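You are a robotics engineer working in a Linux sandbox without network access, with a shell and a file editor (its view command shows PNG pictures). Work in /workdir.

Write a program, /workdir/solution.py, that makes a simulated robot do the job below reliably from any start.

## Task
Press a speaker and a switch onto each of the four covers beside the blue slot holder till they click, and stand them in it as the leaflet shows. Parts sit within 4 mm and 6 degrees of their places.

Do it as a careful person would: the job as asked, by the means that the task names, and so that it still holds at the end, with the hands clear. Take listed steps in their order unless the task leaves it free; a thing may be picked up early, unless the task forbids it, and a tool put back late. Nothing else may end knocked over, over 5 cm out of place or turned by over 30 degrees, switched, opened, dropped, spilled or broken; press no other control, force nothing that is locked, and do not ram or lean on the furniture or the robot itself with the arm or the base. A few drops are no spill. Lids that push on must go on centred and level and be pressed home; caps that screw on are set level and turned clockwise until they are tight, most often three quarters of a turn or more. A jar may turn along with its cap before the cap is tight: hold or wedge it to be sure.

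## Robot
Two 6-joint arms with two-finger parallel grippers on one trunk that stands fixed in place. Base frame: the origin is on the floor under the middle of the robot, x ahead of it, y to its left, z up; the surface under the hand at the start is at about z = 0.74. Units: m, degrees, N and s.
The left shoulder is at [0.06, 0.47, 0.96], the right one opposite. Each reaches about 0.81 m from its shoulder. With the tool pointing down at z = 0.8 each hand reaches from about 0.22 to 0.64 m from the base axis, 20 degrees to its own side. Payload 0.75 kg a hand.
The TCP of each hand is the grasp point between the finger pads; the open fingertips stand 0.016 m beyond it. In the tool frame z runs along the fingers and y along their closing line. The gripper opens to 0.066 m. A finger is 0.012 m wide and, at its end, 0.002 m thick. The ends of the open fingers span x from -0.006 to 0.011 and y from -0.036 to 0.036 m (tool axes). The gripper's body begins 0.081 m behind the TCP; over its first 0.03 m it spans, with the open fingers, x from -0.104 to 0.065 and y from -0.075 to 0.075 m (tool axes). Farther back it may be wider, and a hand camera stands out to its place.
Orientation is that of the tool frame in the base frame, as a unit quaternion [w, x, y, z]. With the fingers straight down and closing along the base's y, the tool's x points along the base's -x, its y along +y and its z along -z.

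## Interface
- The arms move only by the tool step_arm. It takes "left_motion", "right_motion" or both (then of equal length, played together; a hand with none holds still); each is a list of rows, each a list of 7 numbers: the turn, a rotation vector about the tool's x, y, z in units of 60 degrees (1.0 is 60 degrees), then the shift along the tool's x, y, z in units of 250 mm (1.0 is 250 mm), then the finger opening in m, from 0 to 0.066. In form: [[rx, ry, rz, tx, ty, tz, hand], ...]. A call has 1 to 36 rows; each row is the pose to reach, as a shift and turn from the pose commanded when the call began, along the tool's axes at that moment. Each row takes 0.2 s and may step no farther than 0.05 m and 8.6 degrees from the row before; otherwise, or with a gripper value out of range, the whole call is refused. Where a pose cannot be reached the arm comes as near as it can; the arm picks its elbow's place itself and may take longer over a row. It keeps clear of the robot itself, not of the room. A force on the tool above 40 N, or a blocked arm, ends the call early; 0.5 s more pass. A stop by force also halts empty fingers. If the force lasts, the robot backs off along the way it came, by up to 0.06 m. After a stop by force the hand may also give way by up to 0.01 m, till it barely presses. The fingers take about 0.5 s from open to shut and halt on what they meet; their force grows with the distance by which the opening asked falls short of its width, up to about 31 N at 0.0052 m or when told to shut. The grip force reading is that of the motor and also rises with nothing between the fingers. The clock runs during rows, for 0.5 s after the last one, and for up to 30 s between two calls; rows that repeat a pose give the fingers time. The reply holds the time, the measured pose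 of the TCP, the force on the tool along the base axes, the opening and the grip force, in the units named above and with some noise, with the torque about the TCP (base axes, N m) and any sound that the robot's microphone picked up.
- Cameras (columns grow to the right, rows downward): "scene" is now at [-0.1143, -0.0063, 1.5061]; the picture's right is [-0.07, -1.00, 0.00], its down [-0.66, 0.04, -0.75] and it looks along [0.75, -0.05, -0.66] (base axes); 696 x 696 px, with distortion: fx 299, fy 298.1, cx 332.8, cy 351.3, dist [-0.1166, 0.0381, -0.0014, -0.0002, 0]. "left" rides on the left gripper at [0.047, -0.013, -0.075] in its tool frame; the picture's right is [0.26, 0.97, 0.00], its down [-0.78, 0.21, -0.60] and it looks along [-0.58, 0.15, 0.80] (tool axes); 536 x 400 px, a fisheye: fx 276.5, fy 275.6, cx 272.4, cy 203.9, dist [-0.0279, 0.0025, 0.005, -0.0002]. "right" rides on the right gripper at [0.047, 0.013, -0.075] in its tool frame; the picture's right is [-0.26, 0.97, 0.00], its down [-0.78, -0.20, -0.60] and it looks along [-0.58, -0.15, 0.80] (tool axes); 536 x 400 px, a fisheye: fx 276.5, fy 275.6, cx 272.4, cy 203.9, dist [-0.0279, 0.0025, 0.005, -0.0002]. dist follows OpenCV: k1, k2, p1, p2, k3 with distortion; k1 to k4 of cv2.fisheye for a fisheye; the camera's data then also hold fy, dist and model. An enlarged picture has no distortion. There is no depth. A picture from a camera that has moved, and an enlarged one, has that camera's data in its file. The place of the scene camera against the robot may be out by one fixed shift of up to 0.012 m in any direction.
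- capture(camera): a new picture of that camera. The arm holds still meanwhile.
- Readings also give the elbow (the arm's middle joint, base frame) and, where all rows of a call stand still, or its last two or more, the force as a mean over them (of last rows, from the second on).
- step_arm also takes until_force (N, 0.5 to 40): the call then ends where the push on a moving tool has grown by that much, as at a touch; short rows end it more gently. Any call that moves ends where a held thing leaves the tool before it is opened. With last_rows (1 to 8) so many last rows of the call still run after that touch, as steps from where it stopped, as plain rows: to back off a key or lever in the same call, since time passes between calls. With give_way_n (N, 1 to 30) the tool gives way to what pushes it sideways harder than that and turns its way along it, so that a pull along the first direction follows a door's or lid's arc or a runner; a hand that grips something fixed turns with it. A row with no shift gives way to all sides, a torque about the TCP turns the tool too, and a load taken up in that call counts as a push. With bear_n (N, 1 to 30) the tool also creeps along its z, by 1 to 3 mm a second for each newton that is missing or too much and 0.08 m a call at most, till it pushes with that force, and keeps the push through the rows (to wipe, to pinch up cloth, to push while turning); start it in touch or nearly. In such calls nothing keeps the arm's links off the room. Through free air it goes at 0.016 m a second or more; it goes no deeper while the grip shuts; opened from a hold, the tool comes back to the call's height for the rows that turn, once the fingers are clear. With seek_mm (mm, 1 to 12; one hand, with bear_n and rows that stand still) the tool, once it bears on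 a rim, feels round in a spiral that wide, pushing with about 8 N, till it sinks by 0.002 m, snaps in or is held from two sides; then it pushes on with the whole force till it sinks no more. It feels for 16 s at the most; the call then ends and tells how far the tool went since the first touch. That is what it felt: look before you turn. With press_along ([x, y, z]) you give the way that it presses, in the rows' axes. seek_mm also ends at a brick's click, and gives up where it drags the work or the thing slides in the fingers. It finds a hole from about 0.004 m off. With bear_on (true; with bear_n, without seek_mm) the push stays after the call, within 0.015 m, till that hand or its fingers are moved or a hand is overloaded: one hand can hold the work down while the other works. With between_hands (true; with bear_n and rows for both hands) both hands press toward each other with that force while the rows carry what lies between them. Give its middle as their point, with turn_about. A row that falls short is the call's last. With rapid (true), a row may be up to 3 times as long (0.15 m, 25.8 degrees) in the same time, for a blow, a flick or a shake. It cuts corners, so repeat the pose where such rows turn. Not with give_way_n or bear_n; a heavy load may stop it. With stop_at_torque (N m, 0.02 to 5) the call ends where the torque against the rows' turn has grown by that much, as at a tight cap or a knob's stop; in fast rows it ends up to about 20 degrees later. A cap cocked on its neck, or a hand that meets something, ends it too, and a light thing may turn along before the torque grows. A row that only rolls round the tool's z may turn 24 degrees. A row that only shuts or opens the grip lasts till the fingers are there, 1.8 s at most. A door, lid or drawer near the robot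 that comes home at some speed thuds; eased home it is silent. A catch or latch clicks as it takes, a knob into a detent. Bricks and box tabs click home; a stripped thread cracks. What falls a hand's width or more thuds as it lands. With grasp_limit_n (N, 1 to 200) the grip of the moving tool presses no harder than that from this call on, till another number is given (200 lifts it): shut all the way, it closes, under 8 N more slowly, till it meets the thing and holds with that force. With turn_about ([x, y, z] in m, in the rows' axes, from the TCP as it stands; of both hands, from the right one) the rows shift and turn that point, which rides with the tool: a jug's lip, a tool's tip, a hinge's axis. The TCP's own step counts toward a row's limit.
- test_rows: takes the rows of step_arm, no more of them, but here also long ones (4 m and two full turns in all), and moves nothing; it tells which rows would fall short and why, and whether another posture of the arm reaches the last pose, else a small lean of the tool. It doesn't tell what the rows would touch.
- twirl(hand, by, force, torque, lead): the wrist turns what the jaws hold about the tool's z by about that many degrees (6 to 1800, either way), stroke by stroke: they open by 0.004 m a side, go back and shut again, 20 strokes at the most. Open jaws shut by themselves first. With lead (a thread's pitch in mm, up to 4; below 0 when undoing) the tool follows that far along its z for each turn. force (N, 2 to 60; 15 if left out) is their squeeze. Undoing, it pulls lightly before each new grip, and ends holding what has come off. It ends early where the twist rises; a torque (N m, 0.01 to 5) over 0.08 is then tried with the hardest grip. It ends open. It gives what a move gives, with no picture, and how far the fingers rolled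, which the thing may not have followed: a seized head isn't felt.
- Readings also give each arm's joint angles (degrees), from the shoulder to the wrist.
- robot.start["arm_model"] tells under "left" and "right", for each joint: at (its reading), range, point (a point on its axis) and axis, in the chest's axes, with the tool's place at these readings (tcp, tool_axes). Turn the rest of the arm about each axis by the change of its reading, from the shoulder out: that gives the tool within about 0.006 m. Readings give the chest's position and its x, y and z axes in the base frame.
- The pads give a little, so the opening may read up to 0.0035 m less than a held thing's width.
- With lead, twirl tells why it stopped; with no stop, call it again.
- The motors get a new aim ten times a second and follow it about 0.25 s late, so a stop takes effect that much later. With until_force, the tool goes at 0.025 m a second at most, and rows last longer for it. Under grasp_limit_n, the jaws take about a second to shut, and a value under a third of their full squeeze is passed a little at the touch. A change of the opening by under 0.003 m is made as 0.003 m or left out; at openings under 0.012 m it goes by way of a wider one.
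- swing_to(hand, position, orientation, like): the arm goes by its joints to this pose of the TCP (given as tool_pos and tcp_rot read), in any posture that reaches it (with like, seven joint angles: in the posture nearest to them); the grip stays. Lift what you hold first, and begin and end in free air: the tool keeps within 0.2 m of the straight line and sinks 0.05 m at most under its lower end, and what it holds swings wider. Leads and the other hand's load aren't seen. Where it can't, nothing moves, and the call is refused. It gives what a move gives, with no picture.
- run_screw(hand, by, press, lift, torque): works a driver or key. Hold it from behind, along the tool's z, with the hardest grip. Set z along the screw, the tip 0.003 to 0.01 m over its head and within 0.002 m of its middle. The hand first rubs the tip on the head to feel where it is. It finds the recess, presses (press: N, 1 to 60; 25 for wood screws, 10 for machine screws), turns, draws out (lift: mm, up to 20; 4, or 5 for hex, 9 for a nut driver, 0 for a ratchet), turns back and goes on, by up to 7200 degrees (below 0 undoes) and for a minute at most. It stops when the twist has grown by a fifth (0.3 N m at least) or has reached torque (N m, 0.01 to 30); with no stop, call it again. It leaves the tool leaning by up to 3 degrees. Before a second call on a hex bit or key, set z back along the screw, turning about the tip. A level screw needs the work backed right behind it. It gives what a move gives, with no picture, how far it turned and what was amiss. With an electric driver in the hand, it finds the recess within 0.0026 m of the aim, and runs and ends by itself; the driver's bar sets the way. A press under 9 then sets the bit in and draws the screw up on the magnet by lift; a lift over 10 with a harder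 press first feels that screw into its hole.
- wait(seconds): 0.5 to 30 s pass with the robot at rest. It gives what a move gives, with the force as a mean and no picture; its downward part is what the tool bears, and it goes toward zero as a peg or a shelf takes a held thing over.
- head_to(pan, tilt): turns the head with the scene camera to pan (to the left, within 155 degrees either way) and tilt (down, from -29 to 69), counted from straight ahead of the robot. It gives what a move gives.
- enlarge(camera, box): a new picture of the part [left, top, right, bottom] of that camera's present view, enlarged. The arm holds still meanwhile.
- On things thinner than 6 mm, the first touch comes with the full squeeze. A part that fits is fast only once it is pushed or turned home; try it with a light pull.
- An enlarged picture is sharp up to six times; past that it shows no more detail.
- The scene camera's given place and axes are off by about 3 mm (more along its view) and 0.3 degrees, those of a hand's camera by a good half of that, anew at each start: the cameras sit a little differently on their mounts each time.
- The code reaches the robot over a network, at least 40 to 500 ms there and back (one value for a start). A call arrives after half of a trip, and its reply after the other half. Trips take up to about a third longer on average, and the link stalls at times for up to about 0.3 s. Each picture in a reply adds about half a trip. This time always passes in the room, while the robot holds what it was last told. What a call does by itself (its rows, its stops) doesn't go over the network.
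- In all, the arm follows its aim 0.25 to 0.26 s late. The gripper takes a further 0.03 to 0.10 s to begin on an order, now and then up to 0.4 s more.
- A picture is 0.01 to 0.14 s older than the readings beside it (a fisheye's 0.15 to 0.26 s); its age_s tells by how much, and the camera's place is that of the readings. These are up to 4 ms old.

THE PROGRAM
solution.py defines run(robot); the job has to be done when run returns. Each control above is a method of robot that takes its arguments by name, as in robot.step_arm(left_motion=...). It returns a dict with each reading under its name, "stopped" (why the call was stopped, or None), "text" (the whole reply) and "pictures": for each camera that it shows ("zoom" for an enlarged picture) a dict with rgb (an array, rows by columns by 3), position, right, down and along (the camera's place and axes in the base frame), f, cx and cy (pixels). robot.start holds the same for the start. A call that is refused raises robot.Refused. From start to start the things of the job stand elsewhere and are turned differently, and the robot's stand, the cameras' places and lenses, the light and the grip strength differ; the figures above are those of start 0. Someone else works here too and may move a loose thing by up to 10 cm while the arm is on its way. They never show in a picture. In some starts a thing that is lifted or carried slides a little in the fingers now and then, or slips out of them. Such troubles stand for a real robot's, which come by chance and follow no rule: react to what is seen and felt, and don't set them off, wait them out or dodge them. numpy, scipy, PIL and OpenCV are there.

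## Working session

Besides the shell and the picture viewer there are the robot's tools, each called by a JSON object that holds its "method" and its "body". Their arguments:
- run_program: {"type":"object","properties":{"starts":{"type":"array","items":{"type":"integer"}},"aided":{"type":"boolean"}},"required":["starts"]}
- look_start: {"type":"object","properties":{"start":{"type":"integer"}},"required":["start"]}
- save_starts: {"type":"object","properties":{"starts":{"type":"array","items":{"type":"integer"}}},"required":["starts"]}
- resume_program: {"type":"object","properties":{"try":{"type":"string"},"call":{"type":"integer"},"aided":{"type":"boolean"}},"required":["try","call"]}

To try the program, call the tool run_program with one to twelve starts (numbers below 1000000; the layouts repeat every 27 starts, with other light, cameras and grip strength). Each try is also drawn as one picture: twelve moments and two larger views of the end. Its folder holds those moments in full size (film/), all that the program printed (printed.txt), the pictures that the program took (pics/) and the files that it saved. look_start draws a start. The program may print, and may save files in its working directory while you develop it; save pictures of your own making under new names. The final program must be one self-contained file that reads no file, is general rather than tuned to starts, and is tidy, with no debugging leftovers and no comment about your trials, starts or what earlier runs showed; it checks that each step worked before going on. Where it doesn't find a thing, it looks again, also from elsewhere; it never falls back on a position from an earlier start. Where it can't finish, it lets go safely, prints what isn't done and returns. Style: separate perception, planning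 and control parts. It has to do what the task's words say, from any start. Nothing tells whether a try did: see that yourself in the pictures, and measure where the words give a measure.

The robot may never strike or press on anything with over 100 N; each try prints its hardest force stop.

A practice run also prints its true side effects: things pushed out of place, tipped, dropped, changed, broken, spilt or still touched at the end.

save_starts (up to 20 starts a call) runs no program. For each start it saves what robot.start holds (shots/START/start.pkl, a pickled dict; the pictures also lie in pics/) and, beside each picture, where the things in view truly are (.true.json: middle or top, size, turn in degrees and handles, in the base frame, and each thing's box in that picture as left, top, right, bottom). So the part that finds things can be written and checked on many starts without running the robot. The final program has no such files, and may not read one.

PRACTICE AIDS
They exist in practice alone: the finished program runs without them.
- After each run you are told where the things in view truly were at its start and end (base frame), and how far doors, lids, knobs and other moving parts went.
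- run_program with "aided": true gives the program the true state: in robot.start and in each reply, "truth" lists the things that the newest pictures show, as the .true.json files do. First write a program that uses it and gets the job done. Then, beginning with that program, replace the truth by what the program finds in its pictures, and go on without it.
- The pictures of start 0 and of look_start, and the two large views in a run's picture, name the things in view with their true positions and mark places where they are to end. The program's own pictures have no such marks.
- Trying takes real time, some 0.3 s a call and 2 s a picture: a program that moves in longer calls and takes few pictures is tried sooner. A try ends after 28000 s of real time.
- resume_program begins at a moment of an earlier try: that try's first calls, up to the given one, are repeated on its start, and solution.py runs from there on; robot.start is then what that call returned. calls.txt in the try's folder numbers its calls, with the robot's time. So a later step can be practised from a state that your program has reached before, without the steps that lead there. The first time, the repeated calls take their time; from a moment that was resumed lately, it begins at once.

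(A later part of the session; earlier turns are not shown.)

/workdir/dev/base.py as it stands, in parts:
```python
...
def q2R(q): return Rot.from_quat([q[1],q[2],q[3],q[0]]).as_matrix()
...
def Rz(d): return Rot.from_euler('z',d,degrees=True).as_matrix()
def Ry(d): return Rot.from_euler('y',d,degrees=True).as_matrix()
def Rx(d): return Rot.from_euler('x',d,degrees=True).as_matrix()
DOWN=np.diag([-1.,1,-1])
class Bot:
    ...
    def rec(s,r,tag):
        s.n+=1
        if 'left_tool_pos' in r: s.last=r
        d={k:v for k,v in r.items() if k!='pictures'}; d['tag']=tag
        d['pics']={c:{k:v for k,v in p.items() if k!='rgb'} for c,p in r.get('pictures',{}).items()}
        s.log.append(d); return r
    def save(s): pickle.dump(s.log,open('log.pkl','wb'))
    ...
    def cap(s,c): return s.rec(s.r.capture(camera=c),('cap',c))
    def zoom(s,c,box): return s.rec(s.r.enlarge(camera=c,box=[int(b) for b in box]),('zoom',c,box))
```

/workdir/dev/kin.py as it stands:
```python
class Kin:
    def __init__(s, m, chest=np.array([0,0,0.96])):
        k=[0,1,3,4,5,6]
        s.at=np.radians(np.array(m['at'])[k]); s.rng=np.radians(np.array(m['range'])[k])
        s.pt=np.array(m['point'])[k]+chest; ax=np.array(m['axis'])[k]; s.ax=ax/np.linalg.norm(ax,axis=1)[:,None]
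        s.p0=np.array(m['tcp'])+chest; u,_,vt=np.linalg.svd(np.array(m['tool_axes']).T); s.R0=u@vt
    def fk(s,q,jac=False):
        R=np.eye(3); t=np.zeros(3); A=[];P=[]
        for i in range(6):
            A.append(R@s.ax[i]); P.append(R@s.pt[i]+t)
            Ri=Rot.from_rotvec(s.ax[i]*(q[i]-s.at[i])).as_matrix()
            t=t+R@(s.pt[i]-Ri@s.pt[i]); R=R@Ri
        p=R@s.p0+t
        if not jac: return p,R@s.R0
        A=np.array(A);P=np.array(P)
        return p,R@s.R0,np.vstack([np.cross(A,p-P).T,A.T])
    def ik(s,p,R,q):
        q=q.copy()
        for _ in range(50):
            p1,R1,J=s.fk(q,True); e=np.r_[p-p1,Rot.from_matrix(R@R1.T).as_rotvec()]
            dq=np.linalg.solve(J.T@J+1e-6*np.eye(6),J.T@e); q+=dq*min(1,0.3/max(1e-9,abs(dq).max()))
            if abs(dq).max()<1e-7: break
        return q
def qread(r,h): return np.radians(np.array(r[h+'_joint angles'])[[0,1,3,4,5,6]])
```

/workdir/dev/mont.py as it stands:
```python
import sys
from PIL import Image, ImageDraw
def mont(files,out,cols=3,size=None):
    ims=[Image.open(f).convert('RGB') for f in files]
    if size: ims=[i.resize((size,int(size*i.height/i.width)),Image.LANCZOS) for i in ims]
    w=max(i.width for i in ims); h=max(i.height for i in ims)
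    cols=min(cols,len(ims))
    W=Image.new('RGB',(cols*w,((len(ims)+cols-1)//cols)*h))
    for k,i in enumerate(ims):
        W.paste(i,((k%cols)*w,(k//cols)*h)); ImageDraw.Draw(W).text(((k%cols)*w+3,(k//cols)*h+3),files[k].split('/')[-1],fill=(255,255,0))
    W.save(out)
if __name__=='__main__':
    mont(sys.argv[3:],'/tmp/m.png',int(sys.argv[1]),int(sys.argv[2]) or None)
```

```bash
cd /workdir; cat > /tmp/t.py <<'EOF'
exec(open('dev/base.py').read()); exec(open('dev/kin.py').read())
np.set_printoptions(precision=2,suppress=True,linewidth=220)
for k in (1,2,3,4):
  am,L=pickle.load(open(f'runs/005_start{k}/log.pkl','rb'))
  for h in('left','right'):
    K=Kin(am[h]); Q=[];C=[];T=[]
    for r in L:
        q=K.ik(np.array(r[h+'_tool_pos']),q2R(r[h+'_tcp_rot']),qread(r,h)); c=K.ik(*r['cmd'][h],q); J=K.fk(q,True)[2]
        Q.append(np.degrees(q));C.append(np.degrees(c));T.append(J.T@np.r_[r[h+'_ft_force'],r[h+'_moment']])
    Q=np.array(Q);C=np.array(C);T=np.array(T)
    if k==1 and h=='left':
        for i in range(1,32): print('W' if 'wait' in L[i] else ' ', 'dc',C[i]-C[i-1],'dq',Q[i]-Q[i-1],'c-q',C[i]-Q[i],'T',T[i])
    E=(C-Q)[1:]; D=np.diff(Q,axis=0)
    up=[E[D[:,j]>0.3,j] for j in range(6)]; dn=[E[D[:,j]<-0.3,j] for j in range(6)]
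    print(k,h,'half',np.array([(np.mean(a)-np.mean(b))/2 for a,b in zip(up,dn)]),'mid',np.array([(np.mean(a)+np.mean(b))/2 for a,b in zip(up,dn)]),'sd',np.array([(np.std(a)+np.std(b))/2 for a,b in zip(up,dn)]),'k',np.array([np.polyfit(np.radians(E[:,j]),T[1:,j],1)[0] for j in range(6)]))
EOF
python3 /tmp/t.py 2>&1 | grep -v Warn
```

```text
  dc [-1.8  -0.61  1.57 -0.34 -0.02 -4.33] dq [-1.59  0.09  0.99 -0.25  0.06 -3.88] c-q [-0.25  0.12  0.52 -0.28 -0.5  -0.29] T [ 0.05 -0.96 -1.44  0.08 -0.67  0.04]
W dc [ 0.  0. -0. -0.  0.  0.] dq [-0.02 -0.    0.16 -0.01  0.   -0.01] c-q [-0.23  0.12  0.36 -0.26 -0.5  -0.28] T [ 0.09 -0.75 -1.17  0.06 -0.55  0.02]
  dc [-0.12 -0.04  0.02 -0.24 -0.24 -0.06] dq [-0.11  0.04 -0.03 -0.47  0.04 -0.22] c-q [-0.24  0.03  0.4  -0.03 -0.78 -0.12] T [-0.15 -0.68 -0.87 -0.03 -0.2  -0.  ]
  dc [-0.26 -0.06  0.18 -0.1  -0.05 -0.24] dq [-0.26  0.    0.24 -0.02 -0.08 -0.36] c-q [-0.24 -0.03  0.35 -0.1  -0.75  0.  ] T [-0.12 -0.86 -1.24  0.02 -0.42  0.06]
  dc [ 3.82  1.39 -4.26  3.62  1.15  7.05] dq [ 3.42  0.88 -3.35  3.39  0.84  6.43] c-q [ 0.16  0.48 -0.56  0.13 -0.44  0.62] T [-0.18  0.42  2.15 -0.22  1.25 -0.06]
  dc [ 0.25  0.28 -0.13  0.22  0.23  0.02] dq [ 0.33  0.24 -0.15  0.    0.05  0.56] c-q [ 0.08  0.52 -0.55  0.35 -0.26  0.09] T [-0.    0.45  2.49 -0.1   1.53 -0.03]
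  dc [ 0.06  0.07 -0.02  0.19  0.3   0.1 ] dq [ 0.07  0.22 -0.36  0.28  0.7   0.07] c-q [ 0.08  0.37 -0.21  0.27 -0.66  0.11] T [ 0.27  0.85  2.87 -0.04  1.55 -0.03]
  dc [-1.16 -1.42  2.3   1.36  1.36 -3.88] dq [-0.95  0.03  1.06  1.47  1.57 -3.67] c-q [-0.14 -1.08  1.03  0.16 -0.86 -0.1 ] T [ 0.18 -0.15 -1.64  0.08 -1.25  0.01]
  dc [ 0.01 -0.06 -0.26  0.17  0.14 -0.09] dq [-0.05 -0.02  0.05  0.08  0.22 -0.08] c-q [-0.07 -1.12  0.72  0.25 -0.95 -0.11] T [-0.16  0.17 -0.83 -0.07 -0.77  0.01]
  dc [ 0.3  -0.27 -0.22  0.22  0.11 -0.28] dq [ 0.08  0.   -0.01  0.26  0.1  -0.27] c-q [ 0.15 -1.39  0.51  0.21 -0.93 -0.12] T [ 0.16  0.41 -0.56  0.05 -0.7  -0.02]
  dc [ 0.21  2.3  -0.07 -1.44  0.08  5.27] dq [ 0.27  0.37  0.05 -1.18 -0.03  4.81] c-q [ 0.08  0.54  0.39 -0.05 -0.82  0.34] T [-0.3  -0.3   0.22 -0.05  0.36  0.04]
W dc [-0.  0. -0. -0.  0.  0.] dq [ 0.01  0.02  0.04 -0.   -0.05 -0.11] c-q [ 0.07  0.53  0.35 -0.05 -0.77  0.45] T [ 0.17 -0.95 -0.33  0.16  0.2   0.03]
  dc [ 0.    0.01 -0.24  0.17  0.12  0.29] dq [ 0.04  0.14 -0.12  0.03  0.13  0.5 ] c-q [ 0.03  0.4   0.23  0.09 -0.78  0.24] T [-0.05 -0.19  1.03 -0.1   0.83 -0.02]
  dc [ 0.02  0.1  -0.01  0.12  0.21  0.09] dq [ 0.    0.23  0.   -0.06  0.32  0.49] c-q [ 0.05  0.27  0.22  0.27 -0.89 -0.15] T [ 0.27  0.7   2.42  0.04  1.31 -0.02]
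  dc [ 0.29 -3.16  0.06 -6.85 -1.39 -7.89] dq [ 0.36 -1.12 -0.02 -6.5  -1.03 -7.61] c-q [-0.02 -1.78  0.3  -0.08 -1.25 -0.44] T [ 0.05  0.88 -0.18  0.1  -0.39  0.01]
  dc [ 0.2  -0.23 -0.   -0.24  0.17 -0.21] dq [ 0.14 -0.3   0.03 -0.36 -0.08 -0.74] c-q [ 0.05 -1.71  0.26  0.03 -1.    0.1 ] T [-0.35  1.1  -0.35 -0.04 -0.78  0.05]
  dc [ 0.01 -0.23 -0.2  -0.07  0.02 -0.16] dq [ 0.02 -0.12 -0.06  0.01  0.02  0.01] c-q [ 0.04 -1.82  0.13 -0.04 -0.99 -0.08] T [ 0.13  1.81  1.18  0.16 -0.06  0.03]
  dc [-4.29  1.96  1.35  4.62 -1.27  5.74] dq [-4.08 -0.14  0.62  4.4  -0.99  5.29] c-q [-0.17  0.28  0.86  0.17 -1.27  0.37] T [ 0.28 -1.23 -1.55  0.09 -0.44 -0.06]
  dc [-0.09  0.06  0.3   0.16  0.21  0.27] dq [-0.15 -0.06  0.59  0.36 -0.2   0.25] c-q [-0.11  0.4   0.57 -0.03 -0.87  0.39] T [ 0.4  -1.21 -1.13  0.18 -0.32 -0.  ]
  dc [-0.21  0.18  0.26  0.28  0.12  0.17] dq [-0.11  0.04  0.36  0.09  0.    0.42] c-q [-0.21  0.55  0.47  0.16 -0.75  0.14] T [ 0.26 -1.12 -0.92  0.02 -0.15 -0.05]
  dc [ 3.54  0.99 -2.35  2.67 -4.19 -4.82] dq [ 3.14  1.03 -1.68  2.49 -3.55 -4.31] c-q [ 0.19  0.51 -0.2   0.35 -1.38 -0.37] T [ 0.15  0.57  2.29 -0.03  1.51 -0.01]
W dc [-0.  0. -0. -0.  0. -0.] dq [ 0.08  0.15 -0.29  0.2  -0.01 -0.48] c-q [ 0.11  0.36  0.09  0.15 -1.37  0.11] T [ 0.02  0.28  1.76 -0.06  1.23  0.02]
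  dc [ 0.09  0.22 -0.16  0.01 -0.1  -0.21] dq [ 0.02 -0.02  0.04  0.01 -0.18  0.  ] c-q [ 0.18  0.6  -0.11  0.14 -1.29 -0.11] T [0.32 0.53 2.19 0.05 1.45 0.02]
  dc [ 0.26  0.12 -0.    0.27 -0.06 -0.27] dq [ 0.32  0.03  0.    0.21 -0.52 -0.03] c-q [ 0.13  0.69 -0.12  0.2  -0.83 -0.35] T [ 0.2  -0.6   0.41  0.02  0.65  0.01]
  dc [ 0.24  0.   -0.   -8.23  7.27 -0.08] dq [ 0.19  0.24 -0.05 -7.83  6.7  -0.45] c-q [ 0.17  0.45 -0.07 -0.19 -0.26  0.02] T [-0.08  0.18  1.43  0.05  0.84  0.01]
  dc [ 0.3   0.01 -0.24 -0.08  0.23 -0.11] dq [ 0.33  0.07 -0.08 -0.09  0.42 -0.1 ] c-q [ 0.14  0.38 -0.23 -0.17 -0.45  0.01] T [ 0.2   0.34  2.43  0.17  1.45 -0.02]
  dc [ 0.22  0.25 -0.29 -0.1   0.21 -0.12] dq [ 0.06  0.17 -0.21 -0.01  0.2  -0.28] c-q [ 0.3   0.46 -0.3  -0.26 -0.45  0.18] T [-0.26  0.62  2.86 -0.08  1.62  0.01]
  dc [-2.8  -1.76  4.86  1.63 -5.61  5.1 ] dq [-2.32 -0.1   4.11  1.22 -5.31  4.98] c-q [-0.18 -1.2   0.45  0.14 -0.74  0.3 ] T [-0.03 -0.58 -2.27 -0.15 -1.23 -0.05]
  dc [-0.01  0.16  0.29 -0.26 -0.16  0.21] dq [-0.12  0.    0.34 -0.01 -0.18  0.13] c-q [-0.07 -1.05  0.41 -0.1  -0.72  0.39] T [ 0.1   0.15 -1.56 -0.05 -1.06 -0.05]
  dc [-0.08  0.15  0.29 -0.19 -0.13  0.21] dq [-0.08 -0.06  0.15 -0.18 -0.09  0.47] c-q [-0.08 -0.84  0.54 -0.12 -0.76  0.12] T [-0.37 -0.76 -2.18 -0.18 -1.15 -0.02]
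  dc [ 3.25  0.41 -2.83 -0.49  4.06  2.32] dq [ 3.09  0.01 -2.16 -0.35  3.79  1.9 ] c-q [ 0.08 -0.44 -0.12 -0.26 -0.49  0.55] T [-0.24  1.11  1.9  -0.08  0.76 -0.02]
1 left half [0.15 1.11 0.43 0.16 0.24 0.19] mid [-0.05 -0.65  0.22  0.05 -0.84  0.08] sd [0.07 0.13 0.2  0.12 0.21 0.22] k [   3.43  -25.13 -172.85   -7.29   33.37   -1.37]
1 right half [0.21 1.07 0.3  0.19 0.22 0.03] mid [-0.02 -0.48 -0.03  0.   -0.55 -0.06] sd [0.13 0.15 0.17 0.2  0.2  0.23] k [ -36.89  -31.95 -215.26  -11.43  -90.04   -0.34]
2 left half [0.09 1.2  0.31 0.2  0.14 0.14] mid [-0.   -0.51  0.01 -0.13 -0.65  0.14] sd [0.09 0.2  0.15 0.16 0.2  0.19] k [ -19.73  -30.22 -187.49  -10.71    3.37   -3.82]
2 right half [0.21 1.22 0.44 0.14 0.22 0.16] mid [ 0.06 -0.45  0.19 -0.07 -0.79  0.16] sd [0.09 0.17 0.36 0.16 0.31 0.15] k [ -40.    -30.26 -146.7    -0.85  -40.01   -1.71]
3 left half [0.2  1.15 0.37 0.17 0.26 0.1 ] mid [-0.03 -0.58  0.03  0.27 -0.67 -0.09] sd [0.14 0.12 0.23 0.16 0.26 0.21] k [ -27.15  -24.27 -173.91   -5.54  -48.56   -2.4 ]
3 right half [0.15 1.19 0.44 0.28 0.21 0.14] mid [ 0.05 -0.29  0.18 -0.27 -0.92  0.24] sd [0.09 0.16 0.25 0.13 0.25 0.23] k [ -27.25  -21.16 -182.41   -4.54   29.17    0.11]
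4 left half [0.13 1.21 0.44 0.19 0.27 0.15] mid [-0.   -0.38  0.2   0.   -0.86 -0.04] sd [0.09 0.09 0.23 0.11 0.25 0.23] k [ -32.24  -11.25 -268.96  -12.32  -48.61   -1.32]
4 right half [0.16 1.13 0.37 0.25 0.18 0.27] mid [ 0.03 -0.41  0.09  0.04 -0.7   0.1 ] sd [0.06 0.1  0.18 0.19 0.21 0.19] k [ -59.03  -35.89 -193.86  -17.82   46.4    -1.79]
```

```bash
cd /workdir; cat > dev/arm.py <<'EOF'
SLACK=np.radians([0.17,1.15,0.38,0.2,0.22,0.12])
class Arm:
    def __init__(s,bot,h):
        s.b=bot; s.h=h; s.K=Kin(bot.r.start['arm_model'][h]); s.op=min(0.066,bot.last[h+'_opening']); s.qc=s.q()
        if bot.last['time']>0.01: s.qc=s.q()
    def pose(s): return s.b.pose(s.h)
    def q(s): return s.K.ik(*s.pose(),qread(s.b.last,s.h))
    def rows(s,poses,ops):
        p0,R0=s.K.fk(s.qc)
        return [[float(x) for x in list(Rot.from_matrix(R0.T@R).as_rotvec(degrees=True)/60)+list(R0.T@(p-p0)/.25)+[o]] for (p,R),o in zip(poses,ops)]
    def move(s,p=None,R=None,op=None,v=0.04,w=12,hold=1,centre=True,quiet=False,**kw):
        p0,R0=s.pose(); q=q0=s.q()
        p=p0 if p is None else np.array(p,float); R=R0 if R is None else R
        if op is not None: s.op=op
        rv=Rot.from_matrix(R0.T@R).as_rotvec()
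        n=int(max(1,np.ceil(np.linalg.norm(p-p0)/v),np.ceil(np.degrees(np.linalg.norm(rv))/w)))
        Q=[]; e=s.qc-q
        for k in range(1,n+1):
            q1=s.K.ik(p0+(p-p0)*k/n,R0@Rot.from_rotvec(rv*k/n).as_matrix(),q)
            d=q1-q; e=np.where(abs(d)>np.radians(0.015),SLACK*np.sign(d),e); q=q1
            Q.append(q+e)
        Q+=[Q[-1]]*hold
        if centre: Q.append(q)
        r=s.b.rec(s.b.r.step_arm(**{s.h+'_motion':s.rows([s.K.fk(x) for x in Q],[s.op]*len(Q))},rapid=True,**kw),('move',s.h,p,R))
        q2=s.q(); err=q2-q
        moved=abs(q2-q0)>np.radians(0.08)
        s.qc=np.where(moved,Q[-1]+err,Q[-1])
        s.qc=np.clip(s.qc,q2-SLACK,q2+SLACK)
        p1,R1=s.pose()
        if not quiet: print(s.b.n,s.h[0],'t%.0f'%r['time'],np.round(p,4),'n',n,'err',np.round((p1-p)*1e3,1),np.round(Rot.from_matrix(R1@R.T).as_rotvec(degrees=True),1),'dq',np.round(np.degrees(err),2),'F',r[s.h+'_ft_force'],'op',r[s.h+'_opening'],r[s.h+'_grip_force'],r['stopped'] or '')
        return r
def startno():
    import os; return int(os.getcwd().split('start')[-1])
EOF
cat > dev/e4.py <<'EOF'
def tilt(yaw,pitch=0,roll=0): return Rz(yaw)@Ry(-pitch)@Rx(roll)@DOWN
def zoom_at(b,h,P,half):
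    import cv2
    p,R=b.pose(h); pic=b.r.start['pictures'][h]; R0=q2R(b.r.start[h+'_tcp_rot']); p0=np.array(b.r.start[h+'_tool_pos'])
    A=np.array([pic['right'],pic['down'],pic['along']])@R0; c=R0.T@(pic['position']-p0)
    x=A@(R.T@(np.array(P)-p)-c); th=np.arctan2(np.hypot(x[0],x[1]),x[2]); th*=1-0.0279*th**2
    u=np.array([272.4,203.9])+276*th*x[:2]/np.hypot(x[0],x[1])
    u=np.clip(u,[half,half],[536-half,400-half])
    return b.zoom(h,[u[0]-half,u[1]-half,u[0]+half,u[1]+half])
def run(robot):
    b=Bot(robot); L=Arm(b,'left'); R=Arm(b,'right'); job=startno()//27
    if job==0:
        L.move([0.35,0.30,0.98],DOWN)
        for p,o in [([0.42,-0.07,0.86],tilt(0)),([0.44,-0.09,0.82],tilt(0,-20)),([0.42,-0.08,0.83],tilt(60,0)),([0.42,-0.08,0.83],tilt(120,0)),([0.42,-0.08,0.83],tilt(-50,0)),([0.42,-0.09,0.82],tilt(-100,0)),([0.42,-0.09,0.81],tilt(45,25)),([0.46,-0.08,0.80],tilt(0,10))]:
            R.move(p,o); R.move(p,o); b.cap('right'); zoom_at(b,'right',[0.455,-0.095,0.755],50); zoom_at(b,'right',[0.395,-0.105,0.745],50)
    if job==1:
        R.move([0.35,-0.30,0.98],DOWN)
        for p,o in [([0.38,0.10,0.83],tilt(0)),([0.38,0.07,0.80],tilt(0,-15)),([0.37,0.07,0.80],tilt(-60,0)),([0.37,0.07,0.80],tilt(-110,0)),([0.37,0.07,0.80],tilt(60,0)),([0.36,0.07,0.81],tilt(-60,30))]:
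            L.move(p,o); L.move(p,o); b.cap('left'); zoom_at(b,'left',[0.4,0.064,0.756],45); zoom_at(b,'left',[0.358,0.064,0.757],45)
        for p,o in [([0.32,0.11,0.80],tilt(-60,0)),([0.33,0.11,0.78],tilt(0,-10)),([0.31,0.11,0.78],tilt(80,0)),([0.31,0.11,0.78],tilt(-110,0))]:
            L.move(p,o); L.move(p,o); b.cap('left'); zoom_at(b,'left',[0.302,0.112,0.743],45)
    if job==2:
        R.move([0.35,-0.30,0.98],DOWN)
        for p,o in [([0.52,0.14,0.88],tilt(0)),([0.48,0.13,0.86],tilt(0,10)),([0.52,0.16,0.86],tilt(-90,0)),([0.53,0.20,0.84],tilt(-90,20)),([0.50,0.20,0.83],tilt(-90,30)),([0.52,0.16,0.90],tilt(-45,0)),([0.50,0.12,0.92],tilt(0,20))]:
            L.move(p,o); L.move(p,o); b.cap('left'); zoom_at(b,'left',[0.54,0.12,0.755],130); zoom_at(b,'left',[0.50,0.18,0.755],60)
    if job==3:
        L.move([0.36,0.10,0.90],DOWN,op=0.03); R.move([0.36,-0.14,0.93],tilt(90,20)); b.cap('right'); b.zoom('right',[140,100,420,380])
        R.move([0.36,-0.14,0.98],tilt(90,45)); b.cap('right'); b.zoom('right',[140,60,420,340])
        L.move([0.36,0.10,0.90],tilt(-90),op=0.03); b.cap('right'); b.zoom('right',[140,60,420,340])
        L.move([0.36,0.10,0.90],tilt(-90),op=0.0,hold=5); b.cap('right'); b.cap('left'); b.zoom('left',[200,100,340,240])
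        L.move([0.36,0.10,0.90],tilt(-90),op=0.02,hold=5);  b.zoom('left',[200,100,340,240])
        R.move([0.35,-0.30,0.98],DOWN)
        rng=np.random.default_rng(0)
        p=np.array([0.38,0.08,0.82]); L.move(p,DOWN)
        for i in range(24):
            p=p+rng.normal(size=3)*[0.001,0.003,0.01][i%3]; L.move(p,DOWN,hold=1+i//12)
        b.rec(robot.wait(seconds=3),('wait',)); print(b.pose('left')[0]-p)
    b.save()
EOF
cat dev/base.py dev/kin.py dev/arm.py dev/e4.py > solution.py
```

```text
(no output)
```

{"method": "run_program", "body": {"starts": [0,27,54,81]}}

```text
start 0: the program ran to its end; ended at 35 s after 41 calls; force stops 0; side effects: none; picture: runs/006_start0/film.png
truly, at the start (base frame, m): bare safe cover middle [0.399, -0.056, 0.749], turned -87.0 degrees; bare safe cover middle [0.402, -0.232, 0.749], turned -159.0 degrees; bare safe cover middle [0.603, -0.055, 0.749], turned -84.0 degrees; bare safe cover middle [0.626, -0.212, 0.749], turned -93.0 degrees; green safe speaker middle [0.4, 0.172, 0.756], turned -90.0 degrees; silver power switch middle [0.307, 0.181, 0.743], turned -80.0 degrees; green safe speaker middle [0.4, 0.136, 0.756], turned -90.0 degrees; silver power switch middle [0.302, 0.112, 0.743], turned 73.0 degrees; green safe speaker middle [0.4, 0.1, 0.756], turned -90.0 degrees; silver power switch middle [0.302, 0.053, 0.743], turned 77.0 degrees; green safe speaker middle [0.4, 0.064, 0.756], turned -90.0 degrees; silver power switch middle [0.358, 0.064, 0.757], turned -90.0 degrees; white parts board middle [0.378, 0.118, 0.747], turned -90.0 degrees; grey tray middle [0.415, 0.305, 0.751], turned -90.0 degrees
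truly, at the end (base frame, m): bare safe cover middle [0.399, -0.056, 0.749], turned -87.0 degrees; bare safe cover middle [0.402, -0.232, 0.749], turned -159.0 degrees; bare safe cover middle [0.603, -0.055, 0.749], turned -84.0 degrees; bare safe cover middle [0.626, -0.212, 0.749], turned -93.0 degrees; green safe speaker middle [0.4, 0.172, 0.756], turned -90.0 degrees; silver power switch middle [0.307, 0.181, 0.743], turned -80.0 degrees; green safe speaker middle [0.4, 0.136, 0.756], turned -90.0 degrees; silver power switch middle [0.302, 0.112, 0.743], turned 73.0 degrees; green safe speaker middle [0.4, 0.1, 0.756], turned -90.0 degrees; silver power switch middle [0.302, 0.053, 0.743], turned 77.0 degrees; green safe speaker middle [0.4, 0.064, 0.756], turned -90.0 degrees; silver power switch middle [0.358, 0.064, 0.757], turned -90.0 degrees; white parts board middle [0.378, 0.118, 0.747], turned -90.0 degrees; grey tray middle [0.415, 0.305, 0.751], turned -90.0 degrees; yellow cloth middle [0.452, 0.537, 0.756], its own corners [[0.421, 0.619, 0.741], [0.372, 0.531, 0.76], [0.416, 0.433, 0.741], [0.537, 0.543, 0.741]], 30% lying open; green test cell middle [0.615, 0.43, 0.765], turned -90.0 degrees
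1 l t2 [0.35 0.3  0.98] n 5 err [ 0.3 -0.3 -0.3] [-0.3  0.2  0.2] dq [-0.23  0.11 -0.06  0.43 -0.02 -0.12] F [3.3, -2.0, 1.2] op 0.0659 0.1 
2 r t4 [ 0.42 -0.07  0.86] n 7 err [-0.7 -1.7 -3.5] [-0.3  0.2  0.1] dq [-0.04  0.15  0.41 -0.06 -0.15 -0.14] F [-5.8, -6.8, -1.2] op 0.0659 0.1 
3 r t6 [ 0.42 -0.07  0.86] n 1 err [0.7 0.9 1.5] [0.  0.  0.1] dq [ 0.01  0.17 -0.62 -0.    0.45 -0.11] F [0.0, 0.6, 1.0] op 0.0659 0.1 
7 r t8 [ 0.44 -0.09  0.82] n 2 err [-0.5  0.5 -3.8] [-0.2  0.1 -0.1] dq [ 0.09  0.58 -0.39 -0.04  0.04  0.19] F [5.9, 5.0, -0.3] op 0.0659 0.1 
8 r t9 [ 0.44 -0.09  0.82] n 1 err [-1.1 -1.4 -5.7] [-0.3  0.5  0.1] dq [-0.05  0.53  0.16  0.03 -0.06 -0.14] F [-2.7, -1.9, -1.6] op 0.0659 0.3 
12 r t11 [ 0.42 -0.08  0.83] n 6 err [-0.1 -0.6 -2.9] [-0.3  0.1 -0.3] dq [ 0.02  0.34 -0.05 -0.16 -0.    0.33] F [5.0, 5.1, 0.2] op 0.0659 0.0 
13 r t12 [ 0.42 -0.08  0.83] n 1 err [-0.4 -0.2 -0.8] [0.  0.2 0.1] dq [-0.04  0.03  0.1   0.15 -0.06 -0.19] F [5.6, 5.6, -0.3] op 0.0659 0.1 
17 r t15 [ 0.42 -0.08  0.83] n 5 err [ 0.7 -0.4 -0.7] [-0.1 -0.1 -0.1] dq [-0.04  0.08 -0.   -0.12 -0.1   0.1 ] F [6.6, 6.4, -1.2] op 0.0659 0.0 
18 r t16 [ 0.42 -0.08  0.83] n 1 err [-0.9 -0.8  0.8] [-0.1  0.2  0.2] dq [-0.01 -0.13  0.09  0.07  0.29 -0.19] F [-3.7, -4.5, -1.9] op 0.0659 0.1 
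22 r t21 [ 0.42 -0.08  0.83] n 15 err [2.1 1.5 2.7] [ 0.3 -0.5 -0.1] dq [ 0.01 -0.08 -0.4  -0.2  -0.06  0.14] F [-0.1, -0.4, -0.3] op 0.0659 0.0 
23 r t22 [ 0.42 -0.08  0.83] n 1 err [-0.7  0.1  0.1] [ 0.   0.1 -0.1] dq [ 0.02 -0.07  0.11  0.12 -0.    0.03] F [1.6, 2.5, -1.4] op 0.0659 0.1 
27 r t24 [ 0.42 -0.09  0.82] n 5 err [-1.1 -1.1 -0.7] [-0.2  0.   0.3] dq [ 0.04 -0.16  0.45 -0.11 -0.16 -0.26] F [-2.3, -2.6, -1.6] op 0.0659 0.1 
28 r t26 [ 0.42 -0.09  0.82] n 1 err [0.  1.1 2.1] [ 0.2  0.1 -0.3] dq [ 0.   -0.12 -0.21  0.23  0.19  0.21] F [-4.7, -3.6, -0.5] op 0.0659 0.1 
32 r t30 [ 0.42 -0.09  0.81] n 13 err [ 1.2 -0.1  0.3] [ 0.1 -0.1 -0.1] dq [-0.1   0.04 -0.11 -0.01 -0.05 -0.03] F [2.7, 0.9, -0.5] op 0.0659 0.3 
33 r t31 [ 0.42 -0.09  0.81] n 1 err [-0.3  0.8  0.2] [ 0.  -0.1  0.2] dq [ 0.09 -0.    0.   -0.08 -0.12 -0.04] F [-1.0, 0.3, -0.8] op 0.0659 0.1 
37 r t33 [ 0.46 -0.08  0.8 ] n 4 err [-0.1  0.1  2.3] [0.1 0.  0.5] dq [-0.03 -0.29  0.07  0.15  0.1  -0.58] F [-4.0, -4.3, -0.2] op 0.0659 0.1 
38 r t34 [ 0.46 -0.08  0.8 ] n 1 err [ 0.9  0.6 -0.3] [ 0.1 -0.1 -0.3] dq [-0.02  0.16 -0.24 -0.02 -0.05  0.33] F [-0.3, -0.3, -0.2] op 0.0659 0.1

start 27: the program ran to its end; ended at 40 s after 47 calls; force stops 0; side effects: none; picture: runs/006_start27/film.png
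truly, at the start (base frame, m): bare safe cover middle [0.399, -0.056, 0.749], turned -87.0 degrees; bare safe cover middle [0.402, -0.232, 0.749], turned -159.0 degrees; bare safe cover middle [0.603, -0.055, 0.749], turned -84.0 degrees; bare safe cover middle [0.626, -0.212, 0.749], turned -93.0 degrees; green safe speaker middle [0.4, 0.172, 0.756], turned -90.0 degrees; silver power switch middle [0.307, 0.181, 0.743], turned -80.0 degrees; green safe speaker middle [0.4, 0.136, 0.756], turned -90.0 degrees; silver power switch middle [0.302, 0.112, 0.743], turned 73.0 degrees; green safe speaker middle [0.4, 0.1, 0.756], turned -90.0 degrees; silver power switch middle [0.302, 0.053, 0.743], turned 77.0 degrees; green safe speaker middle [0.4, 0.064, 0.756], turned -90.0 degrees; silver power switch middle [0.358, 0.064, 0.757], turned -90.0 degrees; white parts board middle [0.378, 0.118, 0.747], turned -90.0 degrees; grey tray middle [0.415, 0.305, 0.751], turned -90.0 degrees
truly, at the end (base frame, m): bare safe cover middle [0.399, -0.056, 0.749], turned -87.0 degrees; bare safe cover middle [0.402, -0.232, 0.749], turned -159.0 degrees; bare safe cover middle [0.603, -0.055, 0.749], turned -84.0 degrees; bare safe cover middle [0.626, -0.212, 0.749], turned -93.0 degrees; green safe speaker middle [0.4, 0.172, 0.756], turned -90.0 degrees; silver power switch middle [0.307, 0.181, 0.743], turned -80.0 degrees; green safe speaker middle [0.4, 0.136, 0.756], turned -90.0 degrees; silver power switch middle [0.302, 0.112, 0.743], turned 73.0 degrees; green safe speaker middle [0.4, 0.1, 0.756], turned -90.0 degrees; silver power switch middle [0.302, 0.053, 0.743], turned 77.0 degrees; green safe speaker middle [0.4, 0.064, 0.756], turned -90.0 degrees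; silver power switch middle [0.358, 0.064, 0.757], turned -90.0 degrees; white parts board middle [0.378, 0.118, 0.747], turned -90.0 degrees; grey tray middle [0.415, 0.305, 0.751], turned -90.0 degrees; green circuit board middle [0.535, -0.467, 0.752], turned -90.0 degrees; green test cell middle [0.66, 0.34, 0.765], turned -90.0 degrees
l t8 [0.38 0.07 0.8 ] n 1 err [-0.9  0.1 -3.9] [ 0.1  0.3 -0.1] dq [ 0.02  0.45 -0.03  0.13 -0.12 -0.19] F [4.7, -2.5, 0.7] op 0.066 0.2 
12 l t11 [0.37 0.07 0.8 ] n 6 err [ 0.4  0.1 -2.4] [ 0.3 -0.  -0. ] dq [ 0.02  0.39 -0.23 -0.19  0.03  0.12] F [3.2, -3.0, -1.5] op 0.066 0.1 
13 l t12 [0.37 0.07 0.8 ] n 1 err [ 0.   1.  -0.1] [-0.1  0.2 -0. ] dq [-0.17 -0.12  0.25  0.29 -0.11 -0.31] F [0.2, -0.7, -0.8] op 0.066 0.0 
17 l t14 [0.37 0.07 0.8 ] n 5 err [ 0.7 -0.1  0.6] [ 0.2 -0.4  0. ] dq [ 0.12 -0.05 -0.03 -0.52 -0.05  0.42] F [1.6, -2.1, -0.7] op 0.066 0.0 
18 l t16 [0.37 0.07 0.8 ] n 1 err [-1.1  0.4  0.6] [0.1 0.3 0. ] dq [-0.02 -0.09  0.04  0.25  0.29 -0.09] F [0.2, -0.5, -0.4] op 0.066 0.1 
22 l t20 [0.37 0.07 0.8 ] n 15 err [ 1.4 -0.4  1.5] [-0.1 -0.2 -0.2] dq [-0.07 -0.09 -0.16 -0.09  0.   -0.18] F [2.3, -4.0, -0.3] op 0.066 0.1 
23 l t21 [0.37 0.07 0.8 ] n 1 err [ 0.8 -0.8  0.7] [-0.5 -0.1  0. ] dq [-0.09 -0.14  0.12  0.2  -0.42 -0.18] F [2.0, -2.2, -0.8] op 0.066 0.1 
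27 l t25 [0.36 0.07 0.81] n 11 err [0.3 0.  2.7] [-0.  -0.1 -0. ] dq [ 0.   -0.36 -0.02 -0.55  0.27  0.51] F [2.9, -3.6, -0.5] op 0.066 0.1 
28 l t26 [0.36 0.07 0.81] n 1 err [-0.6 -0.2  1.4] [-0.3 -0.1 -0.2] dq [ 0.02 -0.26  0.25  0.76 -0.22 -0.89] F [-0.2, -0.8, -0.1] op 0.066 0.1 
32 l t28 [0.32 0.11 0.8 ] n 3 err [-0.2  0.9  1.5] [ 0.2 -0.1  0.1] dq [ 0.05 -0.25  0.11 -0.26  0.24  0.31] F [-2.2, 2.2, 0.2] op 0.066 0.1 
33 l t29 [0.32 0.11 0.8 ] n 1 err [-0.4  0.5 -2. ] [0.1 0.2 0.1] dq [-0.04  0.25  0.02  0.12 -0.06 -0.01] F [-3.4, 4.4, -0.9] op 0.066 0.0 
36 l t32 [0.33 0.11 0.78] n 6 err [ 1.  -1.  -0.1] [-0.1 -0.   0.1] dq [-0.04  0.17 -0.31  0.07  0.05  0.05] F [2.5, -1.0, 0.1] op 0.066 0.0 
37 l t33 [0.33 0.11 0.78] n 1 err [ 0.1  0.  -1.3] [-0.  -0.  -0.2] dq [ 0.    0.16 -0.01 -0.02 -0.15 -0.24] F [2.2, -1.2, -1.5] op 0.066 0.1 
40 l t36 [0.31 0.11 0.78] n 7 err [-0.2  0.3 -0.6] [ 0.   0.  -0.1] dq [-0.    0.02  0.11  0.   -0.13 -0.14] F [0.0, 0.0, -2.0] op 0.066 0.1 
41 l t37 [0.31 0.11 0.78] n 1 err [ 0.   0.  -0.2] [0.  0.  0.1] dq [ 0.    0.02  0.   -0.   -0.03  0.1 ] F [1.1, -2.6, -0.6] op 0.066 0.1 
44 l t39 [0.31 0.11 0.78] n 15 err [0.4 1.4 0.1] [-8.000e-01  1.000e-01 -1.292e+02] dq [-4.5000e-01 -6.0000e-02  1.0000e-01  8.7000e-01  1.1000e-01 -1.3025e+02] F [-1.4, 1.3, -2.1] op 0.066 0.0 
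45 l t39 [0.31 0.11 0.78] n 11 err [1.3 1.6 0. ] [  -1.     0.2 -128.6] dq [-6.300e-01  2.000e-02 -4.000e-02  1.070e+00  2.200e-01 -1.299e+02] F [0.3, -0.3, -0.9] op 0.066 0.1

start 54: the program ran to its end; ended at 29 s after 36 calls; force stops 0; side effects: none; picture: runs/006_start54/film.png
truly, at the start (base frame, m): bare safe cover middle [0.399, -0.056, 0.749], turned -87.0 degrees; bare safe cover middle [0.402, -0.232, 0.749], turned -159.0 degrees; bare safe cover middle [0.603, -0.055, 0.749], turned -84.0 degrees; bare safe cover middle [0.626, -0.212, 0.749], turned -93.0 degrees; green safe speaker middle [0.4, 0.172, 0.756], turned -90.0 degrees; silver power switch middle [0.307, 0.181, 0.743], turned -80.0 degrees; green safe speaker middle [0.4, 0.136, 0.756], turned -90.0 degrees; silver power switch middle [0.302, 0.112, 0.743], turned 73.0 degrees; green safe speaker middle [0.4, 0.1, 0.756], turned -90.0 degrees; silver power switch middle [0.302, 0.053, 0.743], turned 77.0 degrees; green safe speaker middle [0.4, 0.064, 0.756], turned -90.0 degrees; silver power switch middle [0.358, 0.064, 0.757], turned -90.0 degrees; white parts board middle [0.378, 0.118, 0.747], turned -90.0 degrees; grey tray middle [0.415, 0.305, 0.751], turned -90.0 degrees
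truly, at the end (base frame, m): bare safe cover middle [0.399, -0.056, 0.749], turned -87.0 degrees; bare safe cover middle [0.402, -0.232, 0.749], turned -159.0 degrees; bare safe cover middle [0.603, -0.055, 0.749], turned -84.0 degrees; bare safe cover middle [0.626, -0.212, 0.749], turned -93.0 degrees; green safe speaker middle [0.4, 0.172, 0.756], turned -90.0 degrees; silver power switch middle [0.307, 0.181, 0.743], turned -80.0 degrees; green safe speaker middle [0.4, 0.136, 0.756], turned -90.0 degrees; silver power switch middle [0.302, 0.112, 0.743], turned 73.0 degrees; green safe speaker middle [0.4, 0.1, 0.756], turned -90.0 degrees; silver power switch middle [0.302, 0.053, 0.743], turned 77.0 degrees; green safe speaker middle [0.4, 0.064, 0.756], turned -90.0 degrees; silver power switch middle [0.358, 0.064, 0.757], turned -90.0 degrees; white parts board middle [0.378, 0.118, 0.747], turned -90.0 degrees; grey tray middle [0.415, 0.305, 0.751], turned -90.0 degrees; green test cell middle [0.66, 0.34, 0.765], turned -90.0 degrees; green circuit board middle [0.535, -0.467, 0.752], turned -90.0 degrees
1 r t2 [ 0.35 -0.3   0.98] n 5 err [ 0.5  0.3 -0.6] [ 0.2 -0.1  0.2] dq [-0.08  0.    0.12  0.15 -0.33 -0.35] F [3.1, 2.8, 1.6] op 0.066 0.0 
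2 l t4 [0.52 0.14 0.88] n 6 err [-0.6 -0.9 -5.4] [0.1 0.8 0. ] dq [-0.02  1.02 -0.9   0.38  0.6  -0.06] F [6.9, -5.3, 1.5] op 0.066 0.0 
3 l t6 [0.52 0.14 0.88] n 1 err [-1.2  0.5 -7.9] [ 0.3  0.3 -0.1] dq [ 0.06  0.4   0.75 -0.08 -0.68 -0.05] F [13.4, -8.3, 0.7] op 0.066 0.1 
7 l t8 [0.48 0.13 0.86] n 2 err [ 1.  -0.6  5.1] [-0.1 -0.3 -0. ] dq [ 0.03 -0.35 -0.36 -0.12  0.39  0.01] F [7.2, -6.6, -0.1] op 0.066 0.1 
8 l t9 [0.48 0.13 0.86] n 1 err [-0.4  1.3  1.9] [-0.1  0.   0.2] dq [-0.11 -0.41  0.36  0.11 -0.02  0.07] F [-0.9, 1.3, -1.9] op 0.066 0.1 
12 l t12 [0.52 0.16 0.86] n 8 err [ 1.1 -0.3  5. ] [-0.2 -0.4 -0.1] dq [-0.03 -0.42 -0.18 -0.02  0.13 -0.11] F [-3.8, 2.9, -0.7] op 0.066 0.2 
13 l t14 [0.52 0.16 0.86] n 1 err [ 0.6 -1.  -0.3] [-0.3 -0.  -0. ] dq [-0.05  0.13 -0.19  0.27 -0.12 -0.1 ] F [6.2, -5.2, 1.2] op 0.066 0.0 
17 l t16 [0.53 0.2  0.84] n 2 err [ 0.   0.1 -4.2] [-0.   0.3 -0.1] dq [-0.07  0.56 -0.16  0.22 -0.03 -0.33] F [9.1, -4.5, -1.0] op 0.066 0.1 
18 l t17 [0.53 0.2  0.84] n 1 err [-0.6  0.2  3.4] [-0.  -0.1  0.1] dq [ 0.02 -0.52  0.27 -0.07  0.05  0.19] F [-1.2, 0.2, -0.4] op 0.066 0.2 
22 l t19 [0.5  0.2  0.83] n 1 err [ 0.5 -1.6  0.4] [-0.1 -0.1 -0.2] dq [ 0.13  0.12 -0.28  0.05  0.05 -0.1 ] F [7.2, -2.3, -2.2] op 0.066 0.0 
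23 l t20 [0.5  0.2  0.83] n 1 err [0.4 1.1 0.3] [0.1 0.1 0.6] dq [-0.07 -0.15  0.18 -0.11 -0.21  0.52] F [-0.3, 0.4, -1.5] op 0.066 0.0 
27 l t23 [0.52 0.16 0.9 ] n 5 err [-1.1 -0.3  3.6] [-0.  -0.4 -0.4] dq [ 0.15 -0.65  0.51 -0.18 -0.18 -0.22] F [3.7, -0.8, 1.3] op 0.066 0.0 
28 l t24 [0.52 0.16 0.9 ] n 1 err [ 0.6  0.7 -3.6] [-0.   0.3 -0. ] dq [-0.15  0.35  0.05  0.16 -0.19 -0.19] F [-3.7, 3.2, -3.0] op 0.066 0.1 
32 l t27 [0.5  0.12 0.92] n 5 err [-0.6 -1.1 -1.5] [ 0.3 -0.3 -0.2] dq [ 0.26  0.11  0.16 -0.48 -0.25  0.26] F [3.4, -2.9, 0.2] op 0.066 0.0 
33 l t28 [0.5  0.12 0.92] n 1 err [ 0.   1.4 -0.3] [0.2 0.2 0.3] dq [-0.09  0.03 -0.04 -0.01  0.31  0.11] F [3.9, -2.6, 0.2] op 0.066 0.0

start 81: the program ran to its end; ended at 62 s after 43 calls; force stops 0; side effects: none; picture: runs/006_start81/film.png
truly, at the start (base frame, m): bare safe cover middle [0.399, -0.056, 0.749], turned -87.0 degrees; bare safe cover middle [0.402, -0.232, 0.749], turned -159.0 degrees; bare safe cover middle [0.603, -0.055, 0.749], turned -84.0 degrees; bare safe cover middle [0.626, -0.212, 0.749], turned -93.0 degrees; green safe speaker middle [0.4, 0.172, 0.756], turned -90.0 degrees; silver power switch middle [0.307, 0.181, 0.743], turned -80.0 degrees; green safe speaker middle [0.4, 0.136, 0.756], turned -90.0 degrees; silver power switch middle [0.302, 0.112, 0.743], turned 73.0 degrees; green safe speaker middle [0.4, 0.1, 0.756], turned -90.0 degrees; silver power switch middle [0.302, 0.053, 0.743], turned 77.0 degrees; green safe speaker middle [0.4, 0.064, 0.756], turned -90.0 degrees; silver power switch middle [0.358, 0.064, 0.757], turned -90.0 degrees; white parts board middle [0.378, 0.118, 0.747], turned -90.0 degrees; grey tray middle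 [0.415, 0.305, 0.751], turned -90.0 degrees; green test cell middle [0.66, 0.34, 0.765], turned -90.0 degrees; green test cell middle [0.615, 0.43, 0.765], turned -90.0 degrees
truly, at the end (base frame, m): bare safe cover middle [0.399, -0.056, 0.749], turned -87.0 degrees; bare safe cover middle [0.402, -0.232, 0.749], turned -159.0 degrees; bare safe cover middle [0.603, -0.055, 0.749], turned -84.0 degrees; bare safe cover middle [0.626, -0.212, 0.749], turned -93.0 degrees; green safe speaker middle [0.4, 0.172, 0.756], turned -90.0 degrees; silver power switch middle [0.307, 0.181, 0.743], turned -80.0 degrees; green safe speaker middle [0.4, 0.136, 0.756], turned -90.0 degrees; silver power switch middle [0.302, 0.112, 0.743], turned 73.0 degrees; green safe speaker middle [0.4, 0.1, 0.756], turned -90.0 degrees; silver power switch middle [0.302, 0.053, 0.743], turned 77.0 degrees; green safe speaker middle [0.4, 0.064, 0.756], turned -90.0 degrees; silver power switch middle [0.358, 0.064, 0.757], turned -90.0 degrees; white parts board middle [0.378, 0.118, 0.747], turned -90.0 degrees; grey tray middle [0.415, 0.305, 0.751], turned -90.0 degrees; green circuit board middle [0.535, -0.467, 0.752], turned -90.0 degrees; green test cell middle [0.615, 0.43, 0.765], turned -90.0 degrees
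 0. ] dq [ 0.08 -0.41  0.23 -0.3  -0.04  0.22] F [-2.5, 3.8, -0.5] op 0.0201 0.0 
27 l t35 [0.3915 0.081  0.8013] n 1 err [ 0.7 -1.5  3.5] [-0.5 -0.1  0.5] dq [-0.04 -0.31 -0.15  0.24  0.04  0.31] F [-2.4, 2.2, -1.5] op 0.0201 0.0 
28 l t36 [0.3905 0.0805 0.8015] n 1 err [ 0.3 -0.5 -0.9] [ 0.   0.  -0.2] dq [ 0.02  0.2  -0.18 -0.   -0.02 -0.21] F [1.6, -2.5, -0.1] op 0.0201 0.1 
29 l t38 [0.3875 0.0799 0.8011] n 1 err [-0.9  0.6 -2.6] [ 0.3  0.3 -0.2] dq [ 0.02  0.37 -0.16  0.05  0.27 -0.23] F [-2.1, 3.0, -2.3] op 0.0201 0.0 
30 l t39 [0.3929 0.0821 0.8046] n 1 err [-0.7  1.8 -3.7] [0.1 0.2 0.3] dq [-0.11  0.17  0.48  0.11 -0.41  0.18] F [-1.8, 1.2, -1.6] op 0.0201 0.1 
31 l t41 [0.3923 0.0819 0.8054] n 1 err [-0.2 -0.9  1.3] [ 0.1  0.  -0.2] dq [ 0.11  0.04 -0.36 -0.08  0.41 -0.08] F [-1.4, 1.9, -1.0] op 0.0201 0.0 
32 l t42 [0.3967 0.0782 0.8099] n 1 err [ 0.4 -0.5  3. ] [-0.5 -0.1  0.2] dq [-0.08 -0.44  0.22  0.24 -0.2   0.05] F [-0.7, 1.4, -0.3] op 0.0201 0.1 
33 l t44 [0.4102 0.086  0.8126] n 1 err [ 1.1  0.3 -0.2] [0.1 0.1 0. ] dq [-0.12  0.22 -0.39  0.01  0.33 -0.12] F [-0.4, 0.6, -0.7] op 0.0201 0.1 
34 l t46 [0.4099 0.0874 0.8145] n 1 err [-1.3 -0.4 -3.1] [ 0.1  0.1 -0.1] dq [ 0.13  0.29  0.12  0.01 -0.24  0.02] F [-1.3, 2.3, -1.2] op 0.0201 0.1 
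35 l t47 [0.4153 0.0914 0.8156] n 1 err [ 0.3  0.1 -0.5] [0.  0.2 0. ] dq [-0.1   0.18 -0.22  0.18  0.21 -0.17] F [2.8, -3.8, -0.4] op 0.0201 0.2 
36 l t49 [0.4032 0.0913 0.8222] n 1 err [-0.3 -0.6 -1.1] [ 0.  -0.2  0. ] dq [ 0.14  0.04  0.15 -0.19 -0.34  0.22] F [1.3, -2.0, -1.3] op 0.0201 0.1 
37 l t50 [0.4019 0.0917 0.8226] n 1 err [-0.7  0.9 -0.3] [0.1 0.2 0.1] dq [-0.04 -0.03  0.12  0.1   0.15  0.03] F [3.4, -2.6, -0.3] op 0.0201 0.0 
38 l t52 [0.404  0.0882 0.8206] n 1 err [0.2 0.  4.5] [-0.1 -0.2  0.1] dq [ 0.02 -0.53  0.07 -0.1   0.23  0.18] F [-0.9, 0.7, -0.4] op 0.0201 0.1 
39 l t54 [0.3996 0.0765 0.838 ] n 1 err [-0.3 -0.3 -1.8] [ 0.1 -0.1  0. ] dq [ 0.11  0.15  0.1  -0.17 -0.23  0.18] F [0.0, 0.9, -0.8] op 0.0201 0.1 
40 l t55 [0.3992 0.0768 0.8378] n 1 err [ 0.2  1.3 -2.4] [0.1 0.2 0.1] dq [-0.15  0.19  0.13  0.11 -0.08 -0.08] F [0.4, 0.0, -0.6] op 0.0201 0.0 
41 l t57 [0.4039 0.0808 0.8397] n 1 err [ 1.  -0.8 -1. ] [ 0.  -0.2 -0.3] dq [ 0.04  0.22 -0.21 -0.18 -0.16 -0.24] F [0.8, -0.8, -1.2] op 0.0201 0.1 
42 l t58 [0.3819 0.0813 0.8465] n 1 err [-0.6 -0.7  0.2] [ 0.2  0.2 -0.1] dq [ 0.09  0.23 -0.46  0.03  0.55 -0.04] F [0.4, -0.4, -1.7] op 0.0201 0.1 
[-0.00036868 -0.00067803  0.00070007]
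```

```bash
cd /workdir; python3 dev/mont.py 4 480 $(ls runs/006_start81/pics/*.png | grep -v 000_); cp /tmp/m.png /tmp/m1.png;  python3 dev/mont.py 5 390 $(ls runs/006_start27/pics/*zoom.png)
```

```text
(no output)
```

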